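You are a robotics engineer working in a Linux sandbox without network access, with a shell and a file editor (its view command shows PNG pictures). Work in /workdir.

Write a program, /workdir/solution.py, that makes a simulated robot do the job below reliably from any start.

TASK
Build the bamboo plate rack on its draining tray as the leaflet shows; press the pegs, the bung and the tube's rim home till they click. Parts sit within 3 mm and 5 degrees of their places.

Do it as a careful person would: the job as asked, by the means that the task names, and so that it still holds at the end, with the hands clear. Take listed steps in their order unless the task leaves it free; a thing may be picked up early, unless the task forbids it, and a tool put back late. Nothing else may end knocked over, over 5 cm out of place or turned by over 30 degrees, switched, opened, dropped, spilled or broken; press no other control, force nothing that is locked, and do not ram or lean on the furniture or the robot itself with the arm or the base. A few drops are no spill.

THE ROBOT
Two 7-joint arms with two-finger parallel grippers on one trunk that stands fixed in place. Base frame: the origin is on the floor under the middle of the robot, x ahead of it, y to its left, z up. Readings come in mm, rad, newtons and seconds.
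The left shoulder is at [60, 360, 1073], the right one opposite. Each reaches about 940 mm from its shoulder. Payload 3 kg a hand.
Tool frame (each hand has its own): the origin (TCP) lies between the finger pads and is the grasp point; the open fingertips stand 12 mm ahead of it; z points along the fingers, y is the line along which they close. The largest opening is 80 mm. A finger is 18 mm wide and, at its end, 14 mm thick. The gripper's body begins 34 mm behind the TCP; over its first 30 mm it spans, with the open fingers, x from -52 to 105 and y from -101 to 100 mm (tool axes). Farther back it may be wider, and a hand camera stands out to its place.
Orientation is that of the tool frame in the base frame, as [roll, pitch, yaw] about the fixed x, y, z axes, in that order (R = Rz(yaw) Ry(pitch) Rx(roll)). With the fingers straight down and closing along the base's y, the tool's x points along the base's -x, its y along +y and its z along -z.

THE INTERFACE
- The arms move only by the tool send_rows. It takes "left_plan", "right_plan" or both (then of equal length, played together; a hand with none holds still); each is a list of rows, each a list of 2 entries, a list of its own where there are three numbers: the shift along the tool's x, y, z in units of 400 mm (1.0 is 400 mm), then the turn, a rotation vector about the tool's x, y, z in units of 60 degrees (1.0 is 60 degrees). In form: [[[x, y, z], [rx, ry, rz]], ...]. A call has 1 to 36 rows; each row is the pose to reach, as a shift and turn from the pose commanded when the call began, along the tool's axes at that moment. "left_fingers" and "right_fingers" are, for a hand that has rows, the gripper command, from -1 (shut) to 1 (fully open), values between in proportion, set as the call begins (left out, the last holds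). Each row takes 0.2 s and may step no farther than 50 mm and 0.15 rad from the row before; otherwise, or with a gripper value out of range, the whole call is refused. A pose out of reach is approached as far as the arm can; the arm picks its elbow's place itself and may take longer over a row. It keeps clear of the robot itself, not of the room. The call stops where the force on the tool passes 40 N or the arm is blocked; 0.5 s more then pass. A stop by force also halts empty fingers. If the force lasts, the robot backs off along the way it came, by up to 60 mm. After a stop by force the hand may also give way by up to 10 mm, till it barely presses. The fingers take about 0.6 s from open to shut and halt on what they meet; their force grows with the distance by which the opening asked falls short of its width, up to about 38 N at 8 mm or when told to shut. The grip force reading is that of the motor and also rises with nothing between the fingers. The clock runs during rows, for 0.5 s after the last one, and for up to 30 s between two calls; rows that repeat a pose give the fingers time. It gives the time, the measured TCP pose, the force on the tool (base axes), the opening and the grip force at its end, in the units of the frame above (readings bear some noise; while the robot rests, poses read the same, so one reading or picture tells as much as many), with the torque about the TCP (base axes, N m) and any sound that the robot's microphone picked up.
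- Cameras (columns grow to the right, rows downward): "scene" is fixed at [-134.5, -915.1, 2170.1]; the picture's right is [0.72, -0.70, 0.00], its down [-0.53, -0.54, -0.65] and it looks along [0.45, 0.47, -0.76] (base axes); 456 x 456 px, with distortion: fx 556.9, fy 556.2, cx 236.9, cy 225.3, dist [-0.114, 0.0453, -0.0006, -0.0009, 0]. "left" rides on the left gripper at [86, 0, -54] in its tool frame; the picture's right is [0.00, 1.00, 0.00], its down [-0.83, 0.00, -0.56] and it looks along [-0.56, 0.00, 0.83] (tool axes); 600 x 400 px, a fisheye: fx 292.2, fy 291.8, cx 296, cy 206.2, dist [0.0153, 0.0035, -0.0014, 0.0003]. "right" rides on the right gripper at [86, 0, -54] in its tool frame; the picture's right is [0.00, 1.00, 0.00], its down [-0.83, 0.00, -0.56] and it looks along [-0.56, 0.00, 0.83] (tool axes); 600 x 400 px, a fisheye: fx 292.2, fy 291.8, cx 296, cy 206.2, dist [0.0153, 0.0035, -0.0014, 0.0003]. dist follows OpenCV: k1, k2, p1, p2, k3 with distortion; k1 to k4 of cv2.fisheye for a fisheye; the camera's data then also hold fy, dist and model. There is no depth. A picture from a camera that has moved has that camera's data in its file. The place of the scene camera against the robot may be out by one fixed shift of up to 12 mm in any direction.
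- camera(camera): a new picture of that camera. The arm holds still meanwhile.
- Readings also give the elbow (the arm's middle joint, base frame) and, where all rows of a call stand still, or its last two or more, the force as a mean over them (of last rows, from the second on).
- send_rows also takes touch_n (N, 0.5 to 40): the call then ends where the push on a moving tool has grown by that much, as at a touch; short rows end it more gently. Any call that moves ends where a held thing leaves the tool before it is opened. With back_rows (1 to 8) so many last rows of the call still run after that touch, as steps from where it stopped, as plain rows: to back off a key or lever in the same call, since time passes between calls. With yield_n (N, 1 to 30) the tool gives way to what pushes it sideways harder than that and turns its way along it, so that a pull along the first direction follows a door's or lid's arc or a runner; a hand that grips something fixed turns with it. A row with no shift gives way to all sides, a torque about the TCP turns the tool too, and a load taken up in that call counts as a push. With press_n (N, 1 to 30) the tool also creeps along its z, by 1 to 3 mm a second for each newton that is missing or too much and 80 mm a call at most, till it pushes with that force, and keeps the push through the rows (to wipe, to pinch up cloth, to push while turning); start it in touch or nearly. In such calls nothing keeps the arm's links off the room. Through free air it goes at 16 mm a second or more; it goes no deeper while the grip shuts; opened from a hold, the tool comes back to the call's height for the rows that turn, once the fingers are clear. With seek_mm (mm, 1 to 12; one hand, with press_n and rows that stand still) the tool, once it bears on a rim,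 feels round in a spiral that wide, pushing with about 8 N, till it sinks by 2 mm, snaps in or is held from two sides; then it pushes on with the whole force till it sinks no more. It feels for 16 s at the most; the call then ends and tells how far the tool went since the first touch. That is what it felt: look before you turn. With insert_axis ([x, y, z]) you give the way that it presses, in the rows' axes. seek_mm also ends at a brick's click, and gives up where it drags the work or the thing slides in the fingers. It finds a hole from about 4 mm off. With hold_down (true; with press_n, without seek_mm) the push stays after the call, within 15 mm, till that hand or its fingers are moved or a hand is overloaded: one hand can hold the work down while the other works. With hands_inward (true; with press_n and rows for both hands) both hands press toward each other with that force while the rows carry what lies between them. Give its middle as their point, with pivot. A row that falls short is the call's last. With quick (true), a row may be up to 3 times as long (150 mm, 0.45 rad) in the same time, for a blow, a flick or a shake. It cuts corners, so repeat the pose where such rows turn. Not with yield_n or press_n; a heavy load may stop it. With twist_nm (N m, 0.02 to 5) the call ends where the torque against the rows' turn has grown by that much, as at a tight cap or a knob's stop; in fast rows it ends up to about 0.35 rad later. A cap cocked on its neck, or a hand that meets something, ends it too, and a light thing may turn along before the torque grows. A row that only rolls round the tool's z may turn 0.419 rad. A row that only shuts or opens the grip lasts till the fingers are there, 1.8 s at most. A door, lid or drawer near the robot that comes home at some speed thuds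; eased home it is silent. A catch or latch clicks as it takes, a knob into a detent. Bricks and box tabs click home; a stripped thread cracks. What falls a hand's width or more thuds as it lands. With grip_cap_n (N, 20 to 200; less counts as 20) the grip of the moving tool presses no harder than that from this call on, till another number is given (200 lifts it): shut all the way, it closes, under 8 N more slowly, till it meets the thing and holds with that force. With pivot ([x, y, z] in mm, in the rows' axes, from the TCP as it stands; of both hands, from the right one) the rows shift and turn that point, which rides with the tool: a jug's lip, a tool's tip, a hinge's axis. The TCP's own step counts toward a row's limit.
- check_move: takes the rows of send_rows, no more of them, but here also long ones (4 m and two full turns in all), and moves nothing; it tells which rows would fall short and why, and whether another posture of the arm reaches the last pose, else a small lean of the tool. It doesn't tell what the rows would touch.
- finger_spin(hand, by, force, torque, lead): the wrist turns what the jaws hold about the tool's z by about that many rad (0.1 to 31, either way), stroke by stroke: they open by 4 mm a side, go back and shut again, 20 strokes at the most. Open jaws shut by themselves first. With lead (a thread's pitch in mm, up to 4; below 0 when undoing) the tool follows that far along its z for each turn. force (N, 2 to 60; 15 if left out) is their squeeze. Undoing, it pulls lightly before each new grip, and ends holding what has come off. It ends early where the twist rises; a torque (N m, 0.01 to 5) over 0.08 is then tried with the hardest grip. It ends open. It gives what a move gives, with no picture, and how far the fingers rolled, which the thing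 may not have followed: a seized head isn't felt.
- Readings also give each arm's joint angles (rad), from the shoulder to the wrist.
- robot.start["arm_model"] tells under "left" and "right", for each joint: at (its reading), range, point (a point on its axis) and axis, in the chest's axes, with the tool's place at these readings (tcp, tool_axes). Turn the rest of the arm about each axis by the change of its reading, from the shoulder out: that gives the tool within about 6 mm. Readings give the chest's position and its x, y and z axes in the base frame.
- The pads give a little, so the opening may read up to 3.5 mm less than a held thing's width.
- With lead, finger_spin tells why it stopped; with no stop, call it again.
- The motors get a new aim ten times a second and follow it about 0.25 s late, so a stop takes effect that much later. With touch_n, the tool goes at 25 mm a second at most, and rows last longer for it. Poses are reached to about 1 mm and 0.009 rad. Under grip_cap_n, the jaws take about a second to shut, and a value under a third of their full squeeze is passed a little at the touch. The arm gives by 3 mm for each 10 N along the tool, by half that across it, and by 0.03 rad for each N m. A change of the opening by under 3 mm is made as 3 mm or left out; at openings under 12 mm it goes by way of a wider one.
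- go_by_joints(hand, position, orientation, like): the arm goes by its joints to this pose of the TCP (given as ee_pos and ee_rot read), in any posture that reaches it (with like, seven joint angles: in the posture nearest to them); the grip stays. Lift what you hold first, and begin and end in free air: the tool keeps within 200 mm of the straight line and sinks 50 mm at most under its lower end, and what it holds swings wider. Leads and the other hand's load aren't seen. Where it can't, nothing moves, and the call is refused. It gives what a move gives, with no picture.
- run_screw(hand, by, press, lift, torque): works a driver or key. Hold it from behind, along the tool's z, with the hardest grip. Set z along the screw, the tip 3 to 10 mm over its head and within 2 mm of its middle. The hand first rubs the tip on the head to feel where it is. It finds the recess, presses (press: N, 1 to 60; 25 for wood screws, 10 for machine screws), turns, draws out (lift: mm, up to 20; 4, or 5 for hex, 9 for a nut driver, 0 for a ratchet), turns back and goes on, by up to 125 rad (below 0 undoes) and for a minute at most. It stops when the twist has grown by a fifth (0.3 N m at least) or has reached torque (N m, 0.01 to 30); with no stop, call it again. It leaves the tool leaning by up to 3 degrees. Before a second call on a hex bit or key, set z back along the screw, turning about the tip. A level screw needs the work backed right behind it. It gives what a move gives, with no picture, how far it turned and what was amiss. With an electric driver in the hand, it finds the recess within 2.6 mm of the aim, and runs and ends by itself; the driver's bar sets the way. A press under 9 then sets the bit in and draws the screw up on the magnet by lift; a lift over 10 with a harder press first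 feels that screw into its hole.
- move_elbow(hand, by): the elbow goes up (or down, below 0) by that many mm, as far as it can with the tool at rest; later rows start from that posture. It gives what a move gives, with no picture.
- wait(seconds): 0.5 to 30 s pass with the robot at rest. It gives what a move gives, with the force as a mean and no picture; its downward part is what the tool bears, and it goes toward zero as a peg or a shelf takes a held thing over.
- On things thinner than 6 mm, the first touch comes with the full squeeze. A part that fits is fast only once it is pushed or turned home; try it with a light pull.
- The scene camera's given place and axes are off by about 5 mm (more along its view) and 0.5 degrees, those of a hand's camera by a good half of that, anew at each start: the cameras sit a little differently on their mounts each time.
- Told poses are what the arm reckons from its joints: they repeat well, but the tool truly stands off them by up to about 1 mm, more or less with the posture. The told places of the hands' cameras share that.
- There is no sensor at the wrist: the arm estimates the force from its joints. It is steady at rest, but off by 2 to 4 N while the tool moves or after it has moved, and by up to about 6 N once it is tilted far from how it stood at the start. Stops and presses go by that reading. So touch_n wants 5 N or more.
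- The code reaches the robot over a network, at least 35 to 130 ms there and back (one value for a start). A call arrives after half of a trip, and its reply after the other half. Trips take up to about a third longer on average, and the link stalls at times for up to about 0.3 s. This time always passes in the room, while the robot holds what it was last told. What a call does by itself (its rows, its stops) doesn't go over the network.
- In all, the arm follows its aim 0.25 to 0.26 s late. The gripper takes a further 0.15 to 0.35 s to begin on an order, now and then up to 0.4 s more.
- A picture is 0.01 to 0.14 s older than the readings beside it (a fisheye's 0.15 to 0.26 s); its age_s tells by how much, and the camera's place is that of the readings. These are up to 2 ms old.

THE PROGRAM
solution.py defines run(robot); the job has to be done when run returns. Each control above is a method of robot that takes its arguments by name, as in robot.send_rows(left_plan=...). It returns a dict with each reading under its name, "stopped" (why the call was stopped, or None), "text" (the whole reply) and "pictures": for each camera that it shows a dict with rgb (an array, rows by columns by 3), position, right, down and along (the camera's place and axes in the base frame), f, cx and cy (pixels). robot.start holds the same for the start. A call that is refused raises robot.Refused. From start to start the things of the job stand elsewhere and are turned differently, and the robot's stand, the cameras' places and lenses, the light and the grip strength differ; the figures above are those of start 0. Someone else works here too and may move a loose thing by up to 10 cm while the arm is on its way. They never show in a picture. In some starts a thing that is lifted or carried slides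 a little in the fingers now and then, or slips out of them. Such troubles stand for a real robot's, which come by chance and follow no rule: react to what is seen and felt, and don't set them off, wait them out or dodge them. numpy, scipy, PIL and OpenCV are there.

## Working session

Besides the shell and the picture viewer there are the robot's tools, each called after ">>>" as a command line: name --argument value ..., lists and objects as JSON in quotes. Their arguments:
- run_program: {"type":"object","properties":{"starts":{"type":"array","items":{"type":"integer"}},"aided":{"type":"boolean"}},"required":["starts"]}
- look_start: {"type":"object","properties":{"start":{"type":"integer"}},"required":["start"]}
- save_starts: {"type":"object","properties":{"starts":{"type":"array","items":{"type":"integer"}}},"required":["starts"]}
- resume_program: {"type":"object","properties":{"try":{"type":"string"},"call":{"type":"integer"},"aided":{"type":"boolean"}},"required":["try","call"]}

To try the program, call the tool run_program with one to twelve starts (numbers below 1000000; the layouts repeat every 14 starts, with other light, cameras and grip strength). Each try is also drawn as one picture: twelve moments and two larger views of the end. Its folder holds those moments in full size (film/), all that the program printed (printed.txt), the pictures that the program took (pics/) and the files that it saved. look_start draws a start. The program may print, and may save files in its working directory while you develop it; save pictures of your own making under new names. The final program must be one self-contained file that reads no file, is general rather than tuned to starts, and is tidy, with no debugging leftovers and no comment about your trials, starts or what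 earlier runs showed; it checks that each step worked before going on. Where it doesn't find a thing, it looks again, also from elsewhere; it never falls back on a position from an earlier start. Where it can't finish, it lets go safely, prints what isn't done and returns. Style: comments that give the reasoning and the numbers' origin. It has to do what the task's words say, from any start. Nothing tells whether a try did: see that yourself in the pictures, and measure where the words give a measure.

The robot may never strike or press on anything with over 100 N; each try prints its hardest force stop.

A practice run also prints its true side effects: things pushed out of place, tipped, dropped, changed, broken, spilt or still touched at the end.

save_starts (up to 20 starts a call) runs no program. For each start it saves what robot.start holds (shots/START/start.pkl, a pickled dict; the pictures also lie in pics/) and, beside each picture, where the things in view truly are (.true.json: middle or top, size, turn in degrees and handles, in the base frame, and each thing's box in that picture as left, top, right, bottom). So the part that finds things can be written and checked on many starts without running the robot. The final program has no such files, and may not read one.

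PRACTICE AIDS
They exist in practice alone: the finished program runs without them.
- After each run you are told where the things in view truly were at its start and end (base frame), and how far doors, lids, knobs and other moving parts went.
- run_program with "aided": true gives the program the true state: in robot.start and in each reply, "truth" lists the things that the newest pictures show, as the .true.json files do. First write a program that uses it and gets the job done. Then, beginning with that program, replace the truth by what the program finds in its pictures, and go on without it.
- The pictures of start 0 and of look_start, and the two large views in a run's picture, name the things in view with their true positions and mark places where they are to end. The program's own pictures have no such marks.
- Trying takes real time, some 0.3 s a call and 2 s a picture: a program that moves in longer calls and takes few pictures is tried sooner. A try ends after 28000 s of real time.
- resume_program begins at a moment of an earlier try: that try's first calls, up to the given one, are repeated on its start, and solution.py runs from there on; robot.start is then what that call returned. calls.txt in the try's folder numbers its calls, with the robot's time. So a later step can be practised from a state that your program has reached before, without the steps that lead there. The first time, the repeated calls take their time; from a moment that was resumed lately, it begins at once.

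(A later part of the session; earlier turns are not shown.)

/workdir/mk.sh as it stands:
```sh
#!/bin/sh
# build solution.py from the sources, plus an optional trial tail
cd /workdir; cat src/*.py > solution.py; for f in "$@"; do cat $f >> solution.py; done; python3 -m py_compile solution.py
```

```bash
cd /workdir; grep -vE "^ *(round|refit|trace|votes|view|fits|search)" runs/063_start169/log.txt | sed -E 's/\| stops so far[^|]*//' | cut -c1-190 | grep -vE "#[0-9]+ t[0-9.]+ send [lr] n[0-9]+ \{'fingers': 1.0\}" | head -70
```

```text
plan peg right 18.63 [172.66  30.     0.  ] [210.  30.   0.] [ 9.   -0.   26.17] [660.   240.   746.42] [ 1. -0. -0.] False
   #255 t593.0 send r n15 {'fingers': -0.25} p[ 903.9 -173.7  800.7] F[-2.1  0.3  0.1] q3=0.20 gap30.7 
   #257 t594.2 send r n2  p[ 904.5 -174.5  787.7] F[-2.5  0.5  0.4] q3=0.19 gap30.7 
   #258 t596.6 send r n9 {'touch_n': 10} p[ 905.  -175.   757.6] F[-2.8  0.6  3.1] q3=0.19 gap30.7 
   #259 t598.1 send r n5 {'fingers': -1.0} p[ 907.1 -172.7  766.9] F[-0.1  0.1  3.7] q3=0.19 gap0.0 stops so far: 1, the hardest at 40 N | stopped in row 1 (right hand): the force on the too
gripped 0.00 ([ 7.64 -2.32 -8.84] [0.19 0.6  0.03])
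   #260 t600.5 send r n5 {'fingers': -0.28} p[ 906.4 -173.2  767.3] F[-1.7  0.7 -0.4] q3=0.19 gap28.9 stops so far: 1, the hardest at 40 N
TROUBLE the fingers did not close on what they should
   #261 t601.9 send r n4  p[ 905.7 -173.3  810.2] F[-2.2  0.3 -1.6] q3=0.19 gap28.9 stops so far: 1, the hardest at 40 N
found peg ((peg True)) [ 917.18 -176.69  746.42] [ 1. -0. -0.] pic269
plan peg right 13.15 [165.04  30.     0.  ] [210.  30.   0.] [ 9.   -0.   19.62] [660.   240.   746.42] [ 1. -0. -0.] False
   #270 t619.7 send r n12 {'fingers': -0.47} p[ 898.  -171.8  800. ] F[-0.7 -1.1 -0.7] q3=0.14 gap20.7 stops so far: 1, the hardest at 40 N
   #272 t620.9 send r n2  p[ 898.4 -171.3  787.4] F[-2.5 -0.2 -0.2] q3=0.14 gap20.7 stops so far: 1, the hardest at 40 N
   #273 t623.0 send r n8 {'touch_n': 10} p[ 898.3 -171.5  755.5] F[-1.1  0.2  0.5] q3=0.13 gap20.7 stops so far: 1, the hardest at 40 N
   #274 t625.4 send r n5 {'fingers': -1.0} p[ 898.3 -171.5  755.3] F[-1.1  0.   0.5] q3=0.13 gap11.8 stops so far: 1, the hardest at 40 N
gripped 11.80 ([-0.15 -0.36  0.05] [-0.2  -0.21 -0.21])
   #275 t630.5 send r n20  p[ 664.3 -144.2  827. ] F[-0.7  0.3 -0.5] q3=-0.20 gap11.8 stops so far: 1, the hardest at 40 N
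   #276 t635.1 send r n20  p[576.4  50.3 788.4] F[-1.7 -0.8 -0.5] q3=-0.21 gap11.8 stops so far: 1, the hardest at 40 N
   #277 t638.5 send r n14  p[643.  230.8 779. ] F[-1.5  0.6  0.2] q3=0.27 gap11.8 stops so far: 1, the hardest at 40 N
held peg 0.93 ([-0.5   1.27 -0.59] [-0.31  0.19 -0.03]) pic278
   #279 t642.1 send r n19 {'touch_n': 6} p[643.2 231.7 755.2] F[-1.7  1.1  0.8] q3=0.26 gap11.8 stops so far: 1, the hardest at 40 N | stopped in row 14 (right hand): TOUCH
down peg -0.58 ([-0.58  0.54  0.45] [ 0.02  0.14 -0.07])
   #280 t643.9 send r n5 {'fingers': -0.47} p[643.2 231.7 755.3] F[-1.6  1.2  0.4] q3=0.26 gap21.8 stops so far: 1, the hardest at 40 N
   #281 t645.3 send r n4  p[642.6 232.  800.3] F[-1.5  1.   0.1] q3=0.28 gap21.8 stops so far: 1, the hardest at 40 N
   #282 t646.6 send r n4  p[643.2 231.7 845.2] F[-0.9  0.5 -1.3] q3=0.32 gap21.8 stops so far: 1, the hardest at 40 N
   #283 t651.3 send r n20  p[ 650.5 -121.2  915.5] F[-1.2  0.3 -0.8] q3=0.28 gap21.8 stops so far: 1, the hardest at 40 N
   #284 t655.7 send r n19  p[ 660.3 -500.2  990.9] F[-1.4 -0.9  0.5] q3=-0.13 gap21.8 stops so far: 1, the hardest at 40 N
found peg ((peg True)) [658.15 239.37 746.42] [ 1. -0. -0.] pic293
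plan peg left 5.15 [30.35 45.    0.  ] [-120.  -45.    0.] [ 9.   -0.   52.33] [660.   240.   779.25] [-0.  0.  1.] False
   #294 t680.0 send l n20 {'fingers': -0.47} p[624.6 174.8 890.3] F[ 1.5 -1.2 -0.1] q3=0.16 gap20.7 stops so far: 1, the hardest at 40 N
   #295 t684.6 send l n20 {'fingers': -0.47} p[669.8 245.4 890.7] F[ 0.9 -1.   1. ] q3=-0.17 gap20.7 stops so far: 1, the hardest at 40 N
   #296 t687.4 send l n11 {'fingers': -0.47} p[669.8 246.3 800.3] F[-0.2 -2.4  1.9] q3=-0.09 gap20.7 stops so far: 1, the hardest at 40 N
   #298 t688.5 send l n2  p[667.2 246.9 787.9] F[ 0.  -2.5  2.5] q3=-0.09 gap20.7 stops so far: 1, the hardest at 40 N
   #299 t690.9 send l n9 {'touch_n': 10} p[667.5 247.  755.1] F[ 0.9 -2.6  3.8] q3=-0.08 gap20.7 stops so far: 1, the hardest at 40 N
   #300 t692.9 send l n5 {'fingers': -1.0} p[667.4 246.9 755.1] F[ 1.2 -2.6  3.2] q3=-0.08 gap11.8 stops so far: 1, the hardest at 40 N
gripped 11.80 ([-0.18  0.08  0.27] [-0.06 -0.08  0.32])
   #301 t697.7 send l n20  p[666.  246.9 825.4] F[1.2 1.4 1.3] q3=0.22 gap11.8 stops so far: 1, the hardest at 40 N
   #302 t701.3 send l n15  p[664.6 247.5 815.9] F[ 1.  -1.3  1.6] q3=0.65 gap11.8 stops so far: 1, the hardest at 40 N
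held peg 0.80 ([-0.82  0.8   1.8 ] [ 0.01  0.15 -0.01]) pic303
   #304 t704.9 send l n20 {'touch_n': 6} p[665.8 248.  790.2] F[ 0.6 -0.8  2.5] q3=0.63 gap11.8 stops so far: 1, the hardest at 40 N | stopped in row 14 (left hand): TOUCH
down peg -0.27 ([ 0.31 -0.18 -0.27] [0.02 0.16 0.26])
   #305 t707.1 send l n5 {'fingers': -0.47} p[665.4 247.  790.4] F[ 0.7 -0.9  1.9] q3=0.63 gap20.7 stops so far: 1, the hardest at 40 N
   #306 t708.5 send l n4  p[665.  247.3 835.1] F[ 2.  -1.2  1.8] q3=0.66 gap20.7 stops so far: 1, the hardest at 40 N
   #307 t709.9 send l n4  p[665.  247.7 880.2] F[ 0.5 -0.9  2.4] q3=0.69 gap20.7 stops so far: 1, the hardest at 40 N
found peg ((peg True)) [659.81 238.98 779.25] [-0.  0.  1.] pic316
plan peg right 0.29 [209.99  27.    -0.  ] [-73.04  27.    -0.01] [ 0.    0.   64.78] [ 790.12 -133.05  803.25] [0. 0. 1.] True
   #317 t730.1 send l n20  p[625.6 309.8 949.9] F[ 1.1 -1.6 -0.1] q3=0.42 gap79.9 stops so far: 1, the hardest at 40 N
   #318 t734.3 send l n18  p[659.7 500.1 990.6] F[ 2.  -1.4 -0.1] q3=0.10 gap79.9 stops so far: 1, the hardest at 40 N
   #319 t738.9 send r n20 {'fingers': -0.47} p[660.1 -41.  904. ] F[-1.8 -0.5  0. ] q3=0.36 gap21.8 stops so far: 1, the hardest at 40 N
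   #320 t743.3 send r n19 {'fingers': -0.47} p[659.3 239.1 849.5] F[-1.9  0.6 -0.2] q3=0.39 gap21.8 stops so far: 1, the hardest at 40 N
   #322 t744.4 send r n2  p[661.5 239.6 837. ] F[-0.6  0.3 -0.2] q3=0.38 gap21.8 stops so far: 1, the hardest at 40 N
   #323 t746.8 send r n9 {'touch_n': 10} p[661.9 239.2 803.8] F[-0.9  1.4  0.9] q3=0.36 gap21.8 stops so far: 1, the hardest at 40 N
   #324 t748.8 send r n5 {'fingers': -1.0} p[661.9 239.3 804.3] F[-0.9  1.2  0.5] q3=0.36 gap12.2 stops so far: 1, the hardest at 40 N
gripped 12.20 ([-0.69 -0.27  0.19] [ 0.1  -0.19 -0.13])
   #325 t754.3 send r n20  p[651.2  49.3 855.7] F[-2.1  0.2 -0.4] q3=-0.00 gap12.2 stops so far: 1, the hardest at 40 N
   #326 t758.9 send r n20  p[ 772.4 -146.   873.5] F[-1.8  0.2  0.8] q3=-0.09 gap12.2 stops so far: 1, the hardest at 40 N
   #327 t761.3 send r n9  p[ 790.8 -164.3  873.8] F[-0.8 -1.4  2.2] q3=-0.11 gap12.2 stops so far: 1, the hardest at 40 N
held peg 0.78 ([-2.1  -0.82  0.44] [ 0.14  0.08 -0.  ]) pic328
sight peg ([-0.09 -0.06 -0.  ] [ 0.22 -0.09 -0.  ]) ([ 0.6  -0.01  0.  ] [ 0.    0.   -0.17]) (0.92 30.18) (0.87 785.87) pic328
   #329 t763.1 send r n3  p[ 793.9 -132.2  874.6] F[-0.7 -2.3  1. ] q3=-0.10 gap12.2 stops so far: 1, the hardest at 40 N
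   #330 t765.5 send r n9 {'touch_n': 10} p[ 793.4 -132.4  847.2] F[-1.1 -1.4  1.8] q3=-0.09 gap12.2 stops so far: 1, the hardest at 40 N
sight peg ([ 0.21 -0.06  0.  ] [ 0.07 -0.2  -0.  ]) ([-0.09 -0.24  0.  ] [ 0.    0.   -0.01]) (0.77 21.69) (0.84 596.12) pic331
   #332 t767.3 send r n4 {'touch_n': 12} p[ 793.6 -132.8  842.8] F[-1.3 -1.7  1.5] q3=-0.12 gap12.2 stops so far: 1, the hardest at 40 N
   #333 t769.5 send r n17 {'touch_n': 7} p[ 794.  -132.7  840.3] F[-0.7 -1.7  1.7] q3=-0.13 gap12.2 stops so far: 1, the hardest at 40 N | stopped in row 8 (right hand): TOUCH
tap peg 12.02 [6.   0.19] [ 6.02 -0.46]
   #334 t770.9 send r n4 {'touch_n': 12} p[ 787.2 -132.4  842.7] F[-0.6 -1.   0.4] q3=-0.12 gap12.2 stops so far: 1, the hardest at 40 N
   #335 t773.2 send r n17 {'touch_n': 7} p[ 788.2 -132.5  839.3] F[-0.6 -0.5  1.3] q3=-0.12 gap12.2 stops so far: 1, the hardest at 40 N | stopped in row 8 (right hand): TOUCH
tap peg 10.91 [0. 0.] [0.47 0.3 ]
   #336 t785.7 send r n4 {'seek_mm': 2, 'press_n': 8} p[ 788.  -133.   828.7] F[-0.9 -0.3  0.5] q3=-0.11 gap12.2 the right went: [0.0, -0.3, -6.6] | heard: snap | stopped in row 4 (right han
sought peg 0.31
```

```bash
cd /workdir; ./mk.sh tmp/log.py; python3 fin.py tmp/final.py
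```

```text
2473 lines; 0 over 120: []
```

>>> run_program --starts '[175,176,177,178,179,180,181,182,183,184,185,186]'

```text
start 175: the program ran to its end; ended at 1291 s after 620 calls; force stops 0; side effects: none; picture: runs/064_start175/film.png
truly, at the start (base frame, mm): draining tray middle [788.0, -101.0, 751.0], turned -80.0 degrees; rack foot middle [735.0, 116.0, 752.0], turned 1.0 degrees; rack rail middle [760.0, 245.0, 751.0], turned 0.0 degrees; rack foot middle [669.0, 165.0, 752.0], turned -177.0 degrees; rack rail middle [781.0, 371.0, 751.0], turned 30.0 degrees; drain sieve middle [631.0, -367.0, 744.0], turned 140.0 degrees; chopstick tube middle [576.0, -459.0, 792.0], turned -38.0 degrees; rack peg middle [735.0, -370.0, 784.0], turned -81.0 degrees; rack peg middle [778.0, -363.0, 784.0], turned -81.0 degrees; rack peg middle [822.0, -356.0, 784.0], turned -81.0 degrees; rack peg middle [865.0, -349.0, 784.0], turned -81.0 degrees; rack peg middle [908.0, -342.0, 784.0], turned -81.0 degrees; rack peg middle [742.0, -413.0, 784.0], turned -81.0 degrees; rack peg middle [785.0, -406.0, 784.0], turned -81.0 degrees; rack peg middle [829.0, -399.0, 784.0], turned -81.0 degrees; rack peg middle [872.0, -392.0, 784.0], turned -81.0 degrees
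truly, at the end (base frame, mm): draining tray middle [791.0, -101.0, 751.0], turned -80.0 degrees; rack foot middle [768.0, 31.0, 756.0], turned 10.0 degrees; rack rail middle [747.0, -70.0, 765.0], turned -80.0 degrees; rack foot middle [802.0, -158.0, 756.0], turned -170.0 degrees; rack rail middle [822.0, -57.0, 765.0], turned 100.0 degrees; drain sieve middle [846.0, -215.0, 748.0], turned 150.0 degrees; chopstick tube middle [845.0, -215.0, 805.0], turned -43.0 degrees; rack peg middle [835.0, -128.0, 804.0], turned -50.0 degrees; rack peg middle [829.0, -93.0, 804.0], turned -80.0 degrees; rack peg middle [822.0, -57.0, 804.0], turned -35.0 degrees; rack peg middle [816.0, -22.0, 804.0], turned -35.0 degrees; rack peg middle [810.0, 13.0, 804.0], turned -65.0 degrees; rack peg middle [735.0, 1.0, 804.0], turned -79.0 degrees; rack peg middle [741.0, -34.0, 804.0], turned -95.0 degrees; rack peg middle [747.0, -70.0, 804.0], turned -64.0 degrees; rack peg middle [753.0, -107.0, 805.0], turned 70.0 degrees
The rack is built.

start 176: the program ran to its end; ended at 1153 s after 488 calls; force stops 0; side effects: none; picture: runs/064_start176/film.png
truly, at the start (base frame, mm): draining tray middle [758.0, 36.0, 751.0], turned -91.0 degrees; rack foot middle [849.0, 274.0, 752.0], turned -6.0 degrees; rack rail middle [786.0, 376.0, 751.0], turned 1.0 degrees; rack foot middle [650.0, 332.0, 752.0], turned -4.0 degrees; rack rail middle [703.0, 469.0, 751.0], turned 17.0 degrees; drain sieve middle [699.0, -350.0, 744.0], turned -119.0 degrees; chopstick tube middle [819.0, -418.0, 792.0], turned 54.0 degrees; rack peg middle [672.0, -173.0, 784.0], turned -90.0 degrees; rack peg middle [716.0, -173.0, 784.0], turned -90.0 degrees; rack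 peg middle [760.0, -173.0, 784.0], turned -90.0 degrees; rack peg middle [804.0, -173.0, 784.0], turned -90.0 degrees; rack peg middle [848.0, -173.0, 784.0], turned -90.0 degrees; rack peg middle [672.0, -217.0, 784.0], turned -90.0 degrees; rack peg middle [716.0, -217.0, 784.0], turned -90.0 degrees; rack peg middle [760.0, -217.0, 784.0], turned -90.0 degrees; rack peg middle [804.0, -217.0, 784.0], turned -90.0 degrees
truly, at the end (base frame, mm): draining tray middle [761.0, 31.0, 751.0], turned -91.0 degrees; rack foot middle [759.0, -27.0, 756.0], turned -1.0 degrees; rack rail middle [799.0, 68.0, 765.0], turned -91.0 degrees; rack foot middle [762.0, 165.0, 756.0], turned -1.0 degrees; rack rail middle [722.0, 69.0, 765.0], turned -91.0 degrees; chopstick tube middle [793.0, -91.0, 805.0], turned 54.0 degrees; rack peg middle [800.0, 140.0, 804.0], turned -76.0 degrees; rack peg middle [799.0, 104.0, 804.0], turned -1.0 degrees; rack peg middle [799.0, 68.0, 804.0], turned -1.0 degrees; rack peg middle [798.0, 32.0, 804.0], turned -46.0 degrees; rack peg middle [798.0, -4.0, 804.0], turned -46.0 degrees; rack peg middle [723.0, 141.0, 804.0], turned -76.0 degrees; rack peg middle [723.0, 105.0, 804.0], turned 14.0 degrees; rack peg middle [722.0, 69.0, 804.0], turned -76.0 degrees; rack peg middle [722.0, 33.0, 804.0], turned -76.0 degrees; rack peg middle [721.0, -3.0, 804.0], turned -106.0 degrees
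The rack is built.

start 177: the program ran to its end; ended at 938 s after 400 calls; force stops 0; side effects: none; picture: runs/064_start177/film.png
truly, at the start (base frame, mm): draining tray middle [744.0, -44.0, 751.0], turned 99.0 degrees; rack foot middle [699.0, 420.0, 752.0], turned 114.0 degrees; rack rail middle [678.0, 245.0, 751.0], turned 0.0 degrees; rack foot middle [829.0, 173.0, 752.0], turned 2.0 degrees; rack rail middle [762.0, 289.0, 751.0], turned 3.0 degrees; drain sieve middle [570.0, -227.0, 744.0], turned -149.0 degrees; chopstick tube middle [929.0, -390.0, 792.0], turned -138.0 degrees; rack peg middle [631.0, -323.0, 784.0], turned -97.0 degrees; rack peg middle [675.0, -328.0, 784.0], turned -97.0 degrees; rack peg middle [718.0, -334.0, 784.0], turned -97.0 degrees; rack peg middle [762.0, -340.0, 784.0], turned -97.0 degrees; rack peg middle [806.0, -345.0, 784.0], turned -97.0 degrees; rack peg middle [625.0, -366.0, 784.0], turned -97.0 degrees; rack peg middle [669.0, -372.0, 784.0], turned -97.0 degrees; rack peg middle [713.0, -378.0, 784.0], turned -97.0 degrees; rack peg middle [756.0, -383.0, 784.0], turned -97.0 degrees
truly, at the end (base frame, mm): draining tray middle [741.0, -46.0, 751.0], turned 99.0 degrees; rack foot middle [731.0, 12.0, 756.0], turned -171.0 degrees; rack rail middle [708.0, -90.0, 765.0], turned -81.0 degrees; rack foot middle [761.0, -178.0, 756.0], turned 9.0 degrees; rack rail middle [783.0, -77.0, 765.0], turned -81.0 degrees; drain sieve middle [689.0, 69.0, 748.0], turned -155.0 degrees; chopstick tube middle [688.0, 70.0, 805.0], turned -145.0 degrees; rack peg middle [772.0, -6.0, 804.0], turned -96.0 degrees; rack peg middle [777.0, -41.0, 804.0], turned -96.0 degrees; rack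 peg middle [783.0, -77.0, 804.0], turned -96.0 degrees; rack peg middle [789.0, -112.0, 804.0], turned -96.0 degrees; rack peg middle [795.0, -148.0, 804.0], turned -96.0 degrees; rack peg middle [698.0, -18.0, 804.0], turned -95.0 degrees; rack peg middle [703.0, -54.0, 804.0], turned -96.0 degrees; rack peg middle [708.0, -90.0, 804.0], turned -96.0 degrees; rack peg middle [714.0, -125.0, 804.0], turned -96.0 degrees
The rack is built.

start 178: the program ran to its end; ended at 956 s after 435 calls; force stops 0; side effects: none; picture: runs/064_start178/film.png
truly, at the start (base frame, mm): draining tray middle [788.0, 2.0, 751.0], turned -78.0 degrees; rack foot middle [774.0, 240.0, 752.0], turned 3.0 degrees; rack rail middle [690.0, 491.0, 751.0], turned -17.0 degrees; rack foot middle [615.0, 227.0, 752.0], turned -80.0 degrees; rack rail middle [820.0, 343.0, 751.0], turned 170.0 degrees; drain sieve middle [603.0, -461.0, 744.0], turned 57.0 degrees; chopstick tube middle [844.0, -416.0, 792.0], turned -60.0 degrees; rack peg middle [636.0, -227.0, 784.0], turned -92.0 degrees; rack peg middle [680.0, -228.0, 784.0], turned -92.0 degrees; rack peg middle [724.0, -230.0, 784.0], turned -92.0 degrees; rack peg middle [768.0, -231.0, 784.0], turned -92.0 degrees; rack peg middle [812.0, -232.0, 784.0], turned -92.0 degrees; rack peg middle [635.0, -271.0, 784.0], turned -92.0 degrees; rack peg middle [679.0, -272.0, 784.0], turned -92.0 degrees; rack peg middle [723.0, -274.0, 784.0], turned -92.0 degrees; rack peg middle [767.0, -275.0, 784.0], turned -92.0 degrees
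truly, at the end (base frame, mm): draining tray middle [756.0, 3.0, 751.0], turned -79.0 degrees; rack foot middle [729.0, 134.0, 756.0], turned 12.0 degrees; rack rail middle [785.0, 47.0, 765.0], turned -79.0 degrees; rack foot middle [767.0, -55.0, 756.0], turned -168.0 degrees; rack rail middle [711.0, 32.0, 765.0], turned 101.0 degrees; chopstick tube middle [813.0, -110.0, 805.0], turned -63.0 degrees; rack peg middle [771.0, 118.0, 804.0], turned -63.0 degrees; rack peg middle [778.0, 83.0, 804.0], turned 11.0 degrees; rack peg middle [785.0, 47.0, 804.0], turned -4.0 degrees; rack peg middle [792.0, 12.0, 804.0], turned -4.0 degrees; rack peg middle [799.0, -23.0, 804.0], turned -79.0 degrees; rack peg middle [725.0, -39.0, 804.0], turned -94.0 degrees; rack peg middle [718.0, -3.0, 804.0], turned -93.0 degrees; rack peg middle [711.0, 32.0, 804.0], turned -94.0 degrees; rack peg middle [703.0, 67.0, 804.0], turned -94.0 degrees; rack peg middle [696.0, 102.0, 804.0], turned -94.0 degrees
The rack is built.

start 179: the program ran to its end; ended at 963 s after 411 calls; force stops 0; side effects: none; picture: runs/064_start179/film.png
truly, at the start (base frame, mm): draining tray middle [766.0, -76.0, 751.0], turned 174.0 degrees; rack foot middle [650.0, 157.0, 752.0], turned 53.0 degrees; rack rail middle [841.0, 336.0, 751.0], turned -177.0 degrees; rack foot middle [809.0, 220.0, 752.0], turned -33.0 degrees; rack rail middle [674.0, 420.0, 751.0], turned 15.0 degrees; drain sieve middle [684.0, -437.0, 744.0], turned 36.0 degrees; chopstick tube middle [771.0, -439.0, 792.0], turned -71.0 degrees; rack peg middle [610.0, -285.0, 784.0], turned -74.0 degrees; rack peg middle [652.0, -273.0, 784.0], turned -74.0 degrees; rack peg middle [694.0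, -261.0, 784.0], turned -74.0 degrees; rack peg middle [737.0, -249.0, 784.0], turned -74.0 degrees; rack peg middle [779.0, -237.0, 784.0], turned -74.0 degrees; rack peg middle [622.0, -328.0, 784.0], turned -74.0 degrees; rack peg middle [664.0, -316.0, 784.0], turned -74.0 degrees; rack peg middle [706.0, -303.0, 784.0], turned -74.0 degrees; rack peg middle [749.0, -291.0, 784.0], turned -74.0 degrees
truly, at the end (base frame, mm): draining tray middle [700.0, -48.0, 751.0], turned 174.0 degrees; rack foot middle [833.0, -62.0, 756.0], turned 85.0 degrees; rack rail middle [740.0, -15.0, 765.0], turned 174.0 degrees; rack foot middle [642.0, -43.0, 756.0], turned -95.0 degrees; rack rail middle [734.0, -90.0, 765.0], turned 174.0 degrees; chopstick tube middle [576.0, -70.0, 805.0], turned -71.0 degrees; rack peg middle [805.0, -97.0, 804.0], turned -81.0 degrees; rack peg middle [776.0, -18.0, 804.0], turned -79.0 degrees; rack peg middle [741.0, -15.0, 804.0], turned -81.0 degrees; rack peg middle [705.0, -11.0, 804.0], turned -81.0 degrees; rack peg middle [669.0, -8.0, 804.0], turned -81.0 degrees; rack peg middle [812.0, -22.0, 804.0], turned -65.0 degrees; rack peg middle [769.0, -94.0, 804.0], turned -81.0 degrees; rack peg middle [733.0, -90.0, 804.0], turned -81.0 degrees; rack peg middle [698.0, -86.0, 804.0], turned -81.0 degrees; rack peg middle [662.0, -83.0, 804.0], turned -81.0 degrees
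The rack is built.

start 180: the program ran to its end; ended at 1101 s after 476 calls; force stops 0; side effects: none; picture: runs/064_start180/film.png
truly, at the start (base frame, mm): draining tray middle [764.0, 93.0, 751.0], turned -8.0 degrees; rack foot middle [636.0, 330.0, 752.0], turned -16.0 degrees; rack rail middle [816.0, 408.0, 751.0], turned -177.0 degrees; rack foot middle [876.0, 313.0, 752.0], turned 165.0 degrees; rack rail middle [797.0, 484.0, 751.0], turned 15.0 degrees; drain sieve middle [921.0, -418.0, 744.0], turned -144.0 degrees; chopstick tube middle [957.0, -329.0, 792.0], turned 111.0 degrees; rack peg middle [670.0, -199.0, 784.0], turned -92.0 degrees; rack peg middle [714.0, -201.0, 784.0], turned -92.0 degrees; rack peg middle [758.0, -203.0, 784.0], turned -92.0 degrees; rack peg middle [802.0, -204.0, 784.0], turned -92.0 degrees; rack peg middle [845.0, -206.0, 784.0], turned -92.0 degrees; rack peg middle [668.0, -243.0, 784.0], turned -92.0 degrees; rack peg middle [712.0, -245.0, 784.0], turned -92.0 degrees; rack peg middle [756.0, -247.0, 784.0], turned -92.0 degrees; rack peg middle [800.0, -248.0, 784.0], turned -92.0 degrees
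truly, at the end (base frame, mm): draining tray middle [733.0, 99.0, 751.0], turned -9.0 degrees; rack foot middle [600.0, 121.0, 756.0], turned -99.0 degrees; rack rail middle [701.0, 143.0, 765.0], turned 171.0 degrees; rack foot middle [790.0, 90.0, 756.0], turned 81.0 degrees; rack rail middle [689.0, 68.0, 765.0], turned -9.0 degrees; chopstick tube middle [859.0, 114.0, 805.0], turned 102.0 degrees; rack peg middle [772.0, 131.0, 804.0], turned -69.0 degrees; rack peg middle [736.0, 137.0, 804.0], turned -25.0 degrees; rack peg middle [701.0, 143.0, 804.0], turned -69.0 degrees; rack peg middle [665.0, 148.0, 804.0], turned -84.0 degrees; rack peg middle [630.0, 154.0, 804.0], turned -99.0 degrees; rack peg middle [617.0, 79.0, 804.0], turned -83.0 degrees; rack peg middle [653.0, 73.0, 804.0], turned -99.0 degrees; rack peg middle [689.0, 68.0, 804.0], turned -99.0 degrees; rack peg middle [724.0, 62.0, 804.0], turned -69.0 degrees; rack peg middle [760.0, 56.0, 804.0], turned -69.0 degrees
The rack is built.

start 181: the program ran to its end; ended at 938 s after 425 calls; force stops 0; side effects: none; picture: runs/064_start181/film.png
truly, at the start (base frame, mm): draining tray middle [747.0, -4.0, 751.0], turned -88.0 degrees; rack foot middle [750.0, 208.0, 752.0], turned 10.0 degrees; rack rail middle [821.0, 347.0, 751.0], turned -5.0 degrees; rack foot middle [875.0, 280.0, 752.0], turned 7.0 degrees; rack rail middle [674.0, 502.0, 751.0], turned 146.0 degrees; drain sieve middle [586.0, -444.0, 744.0], turned -50.0 degrees; chopstick tube middle [769.0, -429.0, 792.0], turned -165.0 degrees; rack peg middle [685.0, -287.0, 784.0], turned -76.0 degrees; rack peg middle [728.0, -276.0, 784.0], turned -76.0 degrees; rack peg middle [771.0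, -266.0, 784.0], turned -76.0 degrees; rack peg middle [813.0, -255.0, 784.0], turned -76.0 degrees; rack peg middle [856.0, -245.0, 784.0], turned -76.0 degrees; rack peg middle [696.0, -330.0, 784.0], turned -76.0 degrees; rack peg middle [738.0, -319.0, 784.0], turned -76.0 degrees; rack peg middle [781.0, -309.0, 784.0], turned -76.0 degrees; rack peg middle [824.0, -298.0, 784.0], turned -76.0 degrees
truly, at the end (base frame, mm): draining tray middle [749.0, -3.0, 751.0], turned -88.0 degrees; rack foot middle [742.0, 130.0, 756.0], turned 2.0 degrees; rack rail middle [708.0, 32.0, 765.0], turned -88.0 degrees; rack foot middle [750.0, -62.0, 756.0], turned 2.0 degrees; rack rail middle [785.0, 36.0, 765.0], turned 92.0 degrees; drain sieve middle [788.0, -123.0, 748.0], turned -47.0 degrees; chopstick tube middle [788.0, -124.0, 805.0], turned -172.0 degrees; rack peg middle [788.0, -36.0, 804.0], turned 2.0 degrees; rack peg middle [786.0, 0.0, 804.0], turned -28.0 degrees; rack peg middle [785.0, 36.0, 804.0], turned -43.0 degrees; rack peg middle [783.0, 72.0, 804.0], turned -43.0 degrees; rack peg middle [782.0, 108.0, 804.0], turned -43.0 degrees; rack peg middle [705.0, 104.0, 804.0], turned -73.0 degrees; rack peg middle [707.0, 68.0, 804.0], turned -73.0 degrees; rack peg middle [708.0, 32.0, 804.0], turned -73.0 degrees; rack peg middle [710.0, -4.0, 804.0], turned -73.0 degrees
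The rack is built.

start 182: the program ran to its end; ended at 923 s after 407 calls; force stops 0; side effects: none; picture: runs/064_start182/film.png
truly, at the start (base frame, mm): draining tray middle [781.0, -101.0, 751.0], turned -109.0 degrees; rack foot middle [652.0, 159.0, 752.0], turned -179.0 degrees; rack rail middle [743.0, 415.0, 751.0], turned 12.0 degrees; rack foot middle [771.0, 211.0, 752.0], turned 169.0 degrees; rack rail middle [684.0, 320.0, 751.0], turned -165.0 degrees; drain sieve middle [923.0, -425.0, 744.0], turned 175.0 degrees; chopstick tube middle [851.0, -526.0, 792.0], turned 49.0 degrees; rack peg middle [651.0, -349.0, 784.0], turned -82.0 degrees; rack peg middle [694.0, -343.0, 784.0], turned -82.0 degrees; rack peg middle [738.0, -336.0, 784.0], turned -82.0 degrees; rack peg middle [781.0, -330.0, 784.0], turned -82.0 degrees; rack peg middle [825.0, -323.0, 784.0], turned -82.0 degrees; rack peg middle [657.0, -393.0, 784.0], turned -82.0 degrees; rack peg middle [701.0, -386.0, 784.0], turned -82.0 degrees; rack peg middle [744.0, -380.0, 784.0], turned -82.0 degrees; rack peg middle [788.0, -373.0, 784.0], turned -82.0 degrees
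truly, at the end (base frame, mm): draining tray middle [782.0, -102.0, 751.0], turned -109.0 degrees; rack foot middle [824.0, 26.0, 756.0], turned 162.0 degrees; rack rail middle [758.0, -54.0, 765.0], turned -108.0 degrees; rack foot middle [764.0, -157.0, 756.0], turned 162.0 degrees; rack rail middle [830.0, -77.0, 765.0], turned -108.0 degrees; drain sieve middle [776.0, -228.0, 748.0], turned -38.0 degrees; chopstick tube middle [776.0, -227.0, 805.0], turned 47.0 degrees; rack peg middle [853.0, -9.0, 804.0], turned -4.0 degrees; rack peg middle [841.0, -43.0, 804.0], turned -48.0 degrees; rack peg middle [830.0, -77.0, 804.0], turned -63.0 degrees; rack peg middle [747.0, -88.0, 804.0], turned -78.0 degrees; rack peg middle [736.0, -122.0, 804.0], turned -79.0 degrees; rack peg middle [781.0, 15.0, 804.0], turned -78.0 degrees; rack peg middle [770.0, -19.0, 804.0], turned -78.0 degrees; rack peg middle [758.0, -54.0, 804.0], turned -78.0 degrees; rack peg middle [819.0, -111.0, 804.0], turned -78.0 degrees
The rack is built.

start 183: the program ran to its end; ended at 992 s after 432 calls; force stops 0; side effects: none; picture: runs/064_start183/film.png
truly, at the start (base frame, mm): draining tray middle [749.0, -100.0, 751.0], turned -88.0 degrees; rack foot middle [597.0, 28.0, 752.0], turned -105.0 degrees; rack rail middle [793.0, 184.0, 751.0], turned -8.0 degrees; rack foot middle [735.0, 126.0, 752.0], turned 2.0 degrees; rack rail middle [888.0, 377.0, 751.0], turned -147.0 degrees; drain sieve middle [562.0, -290.0, 744.0], turned -8.0 degrees; chopstick tube middle [705.0, -525.0, 792.0], turned -17.0 degrees; rack peg middle [684.0, -311.0, 784.0], turned -95.0 degrees; rack peg middle [728.0, -315.0, 784.0], turned -95.0 degrees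; rack peg middle [772.0, -318.0, 784.0], turned -95.0 degrees; rack peg middle [816.0, -322.0, 784.0], turned -95.0 degrees; rack peg middle [860.0, -326.0, 784.0], turned -95.0 degrees; rack peg middle [681.0, -355.0, 784.0], turned -95.0 degrees; rack peg middle [725.0, -359.0, 784.0], turned -95.0 degrees; rack peg middle [769.0, -362.0, 784.0], turned -95.0 degrees; rack peg middle [812.0, -366.0, 784.0], turned -95.0 degrees
truly, at the end (base frame, mm): draining tray middle [754.0, -100.0, 751.0], turned -88.0 degrees; rack foot middle [757.0, -158.0, 756.0], turned -178.0 degrees; rack rail middle [715.0, -64.0, 765.0], turned -88.0 degrees; rack foot middle [749.0, 34.0, 756.0], turned 2.0 degrees; rack rail middle [791.0, -60.0, 765.0], turned 92.0 degrees; chopstick tube middle [795.0, -220.0, 805.0], turned -22.0 degrees; rack peg middle [794.0, -132.0, 804.0], turned -58.0 degrees; rack peg middle [713.0, -28.0, 804.0], turned -103.0 degrees; rack peg middle [715.0, -64.0, 804.0], turned -88.0 degrees; rack peg middle [789.0, -24.0, 804.0], turned -117.0 degrees; rack peg middle [788.0, 12.0, 804.0], turned -73.0 degrees; rack peg middle [712.0, 9.0, 804.0], turned -87.0 degrees; rack peg middle [792.0, -96.0, 804.0], turned -102.0 degrees; rack peg middle [791.0, -60.0, 804.0], turned -103.0 degrees; rack peg middle [716.0, -100.0, 804.0], turned -103.0 degrees; rack peg middle [718.0, -136.0, 804.0], turned 47.0 degrees
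The rack is built.

start 184: the program ran to its end; ended at 1045 s after 470 calls; force stops 0; side effects: none; picture: runs/064_start184/film.png
truly, at the start (base frame, mm): draining tray middle [762.0, -68.0, 751.0], turned -91.0 degrees; rack foot middle [601.0, 42.0, 752.0], turned -105.0 degrees; rack rail middle [754.0, 314.0, 751.0], turned 0.0 degrees; rack foot middle [833.0, 207.0, 752.0], turned 55.0 degrees; rack rail middle [731.0, 464.0, 751.0], turned -19.0 degrees; drain sieve middle [580.0, -150.0, 744.0], turned 30.0 degrees; chopstick tube middle [629.0, -369.0, 792.0], turned -37.0 degrees; rack peg middle [740.0, -285.0, 784.0], turned -91.0 degrees; rack peg middle [784.0, -285.0, 784.0], turned -91.0 degrees; rack peg middle [828.0, -286.0, 784.0], turned -91.0 degrees; rack peg middle [872.0, -287.0, 784.0], turned -91.0 degrees; rack peg middle [916.0, -287.0, 784.0], turned -91.0 degrees; rack peg middle [739.0, -328.0, 784.0], turned -91.0 degrees; rack peg middle [783.0, -329.0, 784.0], turned -91.0 degrees; rack peg middle [827.0, -330.0, 784.0], turned -91.0 degrees; rack peg middle [871.0, -331.0, 784.0], turned -91.0 degrees
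truly, at the end (base frame, mm): draining tray middle [764.0, -67.0, 751.0], turned -91.0 degrees; rack foot middle [766.0, 66.0, 756.0], turned 179.0 degrees; rack rail middle [726.0, -29.0, 765.0], turned -91.0 degrees; rack foot middle [762.0, -125.0, 756.0], turned -1.0 degrees; rack rail middle [802.0, -30.0, 765.0], turned -91.0 degrees; drain sieve middle [796.0, -189.0, 748.0], turned 29.0 degrees; chopstick tube middle [795.0, -190.0, 805.0], turned -39.0 degrees; rack peg middle [804.0, 42.0, 804.0], turned -16.0 degrees; rack peg middle [803.0, 6.0, 804.0], turned -31.0 degrees; rack peg middle [802.0, -30.0, 804.0], turned -46.0 degrees; rack peg middle [802.0, -66.0, 804.0], turned -121.0 degrees; rack peg middle [801.0, -103.0, 804.0], turned 44.0 degrees; rack peg middle [728.0, 43.0, 804.0], turned -91.0 degrees; rack peg middle [727.0, 7.0, 804.0], turned -107.0 degrees; rack peg middle [726.0, -29.0, 804.0], turned -76.0 degrees; rack peg middle [725.0, -65.0, 804.0], turned 44.0 degrees
The rack is built.

start 185: the program ran to its end; ended at 1004 s after 420 calls; force stops 0; side effects: none; picture: runs/064_start185/film.png
truly, at the start (base frame, mm): draining tray middle [761.0, -61.0, 751.0], turned -87.0 degrees; rack foot middle [853.0, 146.0, 752.0], turned -173.0 degrees; rack rail middle [821.0, 428.0, 751.0], turned 162.0 degrees; rack foot middle [707.0, 293.0, 752.0], turned 1.0 degrees; rack rail middle [921.0, 244.0, 751.0], turned 11.0 degrees; drain sieve middle [638.0, -488.0, 744.0], turned 161.0 degrees; chopstick tube middle [882.0, -451.0, 792.0], turned -58.0 degrees; rack peg middle [649.0, -273.0, 784.0], turned -106.0 degrees; rack peg middle [691.0, -286.0, 784.0], turned -106.0 degrees; rack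 peg middle [734.0, -298.0, 784.0], turned -106.0 degrees; rack peg middle [776.0, -311.0, 784.0], turned -106.0 degrees; rack peg middle [818.0, -323.0, 784.0], turned -106.0 degrees; rack peg middle [637.0, -316.0, 784.0], turned -106.0 degrees; rack peg middle [679.0, -328.0, 784.0], turned -106.0 degrees; rack peg middle [721.0, -341.0, 784.0], turned -106.0 degrees; rack peg middle [763.0, -353.0, 784.0], turned -106.0 degrees
truly, at the end (base frame, mm): draining tray middle [762.0, -60.0, 751.0], turned -87.0 degrees; rack foot middle [763.0, -119.0, 756.0], turned -177.0 degrees; rack rail middle [797.0, -21.0, 765.0], turned 92.0 degrees; rack foot middle [755.0, 73.0, 756.0], turned 3.0 degrees; rack rail middle [721.0, -25.0, 765.0], turned -87.0 degrees; drain sieve middle [801.0, -180.0, 748.0], turned 162.0 degrees; chopstick tube middle [800.0, -181.0, 805.0], turned -56.0 degrees; rack peg middle [800.0, -93.0, 804.0], turned -57.0 degrees; rack peg middle [799.0, -57.0, 804.0], turned -103.0 degrees; rack peg middle [721.0, -25.0, 804.0], turned -103.0 degrees; rack peg middle [723.0, -60.0, 804.0], turned -103.0 degrees; rack peg middle [724.0, -96.0, 804.0], turned -103.0 degrees; rack peg middle [718.0, 47.0, 804.0], turned -103.0 degrees; rack peg middle [720.0, 12.0, 804.0], turned -103.0 degrees; rack peg middle [797.0, -21.0, 804.0], turned 167.0 degrees; rack peg middle [796.0, 15.0, 804.0], turned 153.0 degrees
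The rack is built.

start 186: the program ran to its end; ended at 1006 s after 443 calls; force stops 0; side effects: none; picture: runs/064_start186/film.png
truly, at the start (base frame, mm): draining tray middle [763.0, -51.0, 751.0], turned -179.0 degrees; rack foot middle [832.0, 93.0, 752.0], turned -3.0 degrees; rack rail middle [760.0, 245.0, 751.0], turned 0.0 degrees; rack foot middle [609.0, 151.0, 752.0], turned 151.0 degrees; rack rail middle [711.0, 373.0, 751.0], turned 135.0 degrees; drain sieve middle [583.0, -537.0, 744.0], turned -25.0 degrees; chopstick tube middle [892.0, -231.0, 792.0], turned -20.0 degrees; rack peg middle [717.0, -385.0, 784.0], turned -68.0 degrees; rack peg middle [758.0, -368.0, 784.0], turned -68.0 degrees; rack peg middle [799.0, -352.0, 784.0], turned -68.0 degrees; rack peg middle [839.0, -335.0, 784.0], turned -68.0 degrees; rack peg middle [880.0, -318.0, 784.0], turned -68.0 degrees; rack peg middle [734.0, -426.0, 784.0], turned -68.0 degrees; rack peg middle [775.0, -409.0, 784.0], turned -68.0 degrees; rack peg middle [816.0, -392.0, 784.0], turned -68.0 degrees; rack peg middle [856.0, -376.0, 784.0], turned -68.0 degrees
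truly, at the end (base frame, mm): draining tray middle [721.0, -62.0, 751.0], turned -179.0 degrees; rack foot middle [663.0, -62.0, 756.0], turned 91.0 degrees; rack rail middle [758.0, -22.0, 765.0], turned 1.0 degrees; rack foot middle [855.0, -58.0, 756.0], turned 91.0 degrees; rack rail middle [760.0, -98.0, 765.0], turned 1.0 degrees; chopstick tube middle [600.0, -98.0, 805.0], turned -14.0 degrees; rack peg middle [688.0, -100.0, 804.0], turned -74.0 degrees; rack peg middle [722.0, -23.0, 804.0], turned -74.0 degrees; rack peg middle [758.0, -22.0, 804.0], turned -73.0 degrees; rack peg middle [796.0, -97.0, 804.0], turned -104.0 degrees; rack peg middle [830.0, -21.0, 804.0], turned -104.0 degrees; rack peg middle [686.0, -24.0, 804.0], turned -59.0 degrees; rack peg middle [724.0, -99.0, 804.0], turned -74.0 degrees; rack peg middle [760.0, -98.0, 804.0], turned -74.0 degrees; rack peg middle [794.0, -22.0, 804.0], turned -29.0 degrees; rack peg middle [832.0, -97.0, 804.0], turned -44.0 degrees
The rack is built.
```

```bash
cd /workdir; ./st 064 | sed -E 's/ poke-?[01]\.[0-9]+//g; s/ \([0-9. ]+\)//g; s/\| pe[LR]( [0-9.~!-]+)+ //g; s/\| pe\*[0-9]+ //g' | cut -c1-720; grep -nE "^pull|TROUBLE|^found" runs/064_start179/log.txt | cut -c1-200;  grep -nE "^pull|TROUBLE|^found|^PEG" runs/064_start175/log.txt | cut -c1-200
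```

```text
064_start175 buR 6.5 2.1 !24 | foL 0.3 | foR SLID-6.03 6.7 6.5 6.3 6.2 6.7 6.4 6.4 5.9 6.0 6.3 6.4 6.3 6.5 6.5 6.9 6.2 6.7 6.3 6.2 6.3 7.0 6.3 6.9 6.2 6.3 6.3 6.5 6.1 7.0 6.3 6.1 6.5 6.4 6.2 6.9 6.8 6.3 6.1 6.1 6.2 <foot does not go in> down0.19 {[699.54 118.19 752. ] [-0. -0. 1.] pic191} | foR 0.3 | raL>rest down-0.07 | raR 1.8 | raL 0.5 | siR 1.4 | tuR 0.6 | riR 6.0 2.2 !24
064_start176 buR <bung is not where it was> {[ 654.83 -257.48 750.49] [ 1. 0. -0.] pic43} DRAGbung (right [-75. 34. -0.] [ 650.79 -255.66 775.73] [-23.49 -8.55 0. ] True) {[ 652.32 -264.85 750.49] [1. 0. 0.] pic60} | buL>rest <go_by_joints was refused (it found no way there; nothing moved)> {[ 652.23 -264.76 750.49] [ 1. 0. -0.] pic74} | buR>rest down-1.73 {[ 619.63 -480.69 750. ] [0. 0. 1.] pic96} | buR 1.3 !24 | foL 0.4 | foL 1.2 poke5.82 ~5.82 poke6.12 <foot does not sit right> {[755.54 -25.68 755.5 ] [-0. -0. 1.] pic172} poke6.12 ~0.42 | raL 0.3 | raL 0.6 | siR -0.5 | tuR -0.4 | riR 2.0 !24
064_start177 buR 3.2 !24 | foL 4.9 1.0 | foL 6.4 0.5 | raL 0.3 | raL 0.3 | siR 0.4 | tuR 0.5 | riR 2.0 !24
064_start178 pull left [-32.   0.   0.] [-90.  -93.5  17. ] | buR 7.5 2.5 !24 | foL 0.9 | foL 0.4 | raL 0.0 | raL <rail is not where it was> {[736.45 370.39 751.01] [ 0. -0. 1.] pic144} | raL 0.3 | siR -0.2 | tuR 0.6 | riR 8.0 1.9 !24
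064_start179 pull left [-40.7 -23.5   0. ] [-40.   -93.5   19.98] | TROUBLE tray is not where it was | buR 7.1 2.2 !24 | foR 4.5 1.2 poke6.52 ~0.62 | foL 0.4 | raL 0.4 | raL 4.4 | siR -0.6 | tuR 0.6 | riR 1.4 !24
064_start180 pull left [-30.91   8.28   0.  ] [-90.  -93.5  17. ] | buL 2.1 !24 | foL 0.6 | foL 1.3 poke6.64 ~0.64 | raL 0.6 | raL 0.3 | siR>rest down-0.04 | siL 0.2 | tuR>rest down-0.86 | tuL 0.5 | riR>rest down0.10 | riL 1.7 !24
064_start181 buR 8.5 8.2 8.4 8.6 7.9 9.3 8.9 2.8 !24 | foL 0.4 | foL 0.4 | raL 0.6 | raL 0.6 | siR 0.5 | tuR 0.6 | riR 1.7 !24
064_start182 buR 8.3 2.6 !24 | foL 2.8 4.0 0.3 | foL 0.7 | raL>rest down-0.26 | raR 0.2 | raL 0.3 | siR -0.4 | tuR -0.1 | riR 1.6 !24
064_start183 buR 7.5 7.1 2.2 !24 | foL <foot slip> {[733.58 126.54 752.22] [0. 0.01 1. ] pic69} | foL 0.7 | foR 0.7 | raL 0.6 | raL 0.1 | siR 0.6 | tuR 0.1 | riR 1.7 !24
064_start184 buR 7.5 2.8 !24 | foL <foot slip> {[714.81 43.39 761.06] [ 0.08 -0.02 1. ] pic66} | foL -0.0 | foL <foot slip> {[831.44 208.08 752. ] [-0. -0. 1.] pic107} | foL 3.1 2.9 8.3 -2.7 | raL 0.7 | raL <rail slip> {[753.52 315.89 751.01] [0. 0. 1.] pic186} | raL 0.4 | siR 2.9 3.2 0.8 | tuR 1.0 | riR 2.1 !24
064_start185 buR 7.2 2.6 !24 | foL 3.6 0.3 | foL 0.3 | raL 0.7 | raL 0.7 | siR -0.6 | tuR 0.1 | riR 1.9 !15
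064_start186 pull left [-45.4  -12.16   0.  ] [-40.   -93.5   19.35] | buR 2.7 !24 | foR 2.3 0.1 | foL 0.5 | raL 0.4 | raL 0.2 | siR 0.9 | tuR 0.9 | riR 1.5 !24
29:pull left [-40.7 -23.5   0. ] [-40.   -93.5   19.98]
35:TROUBLE the tray is not where it was
46:found tray ((tray True)) [694.76 -50.59 751.25] [-0. -0.  1.] pic42
275:TROUBLE the foot does not go in
300:found foot ((foot True)) [699.54 118.19 752.  ] [-0. -0.  1.] pic191
473:PEG 0 4 False
509:PEG 0 0 True
546:PEG 4 4 True
583:PEG 3 3 True
623:PEG 2 2 True
660:PEG 1 1 True
837:PEG 0 0 True
875:PEG 1 1 True
912:PEG 2 2 True
952:PEG 3 3 True
994:PEG 4 4 True
```

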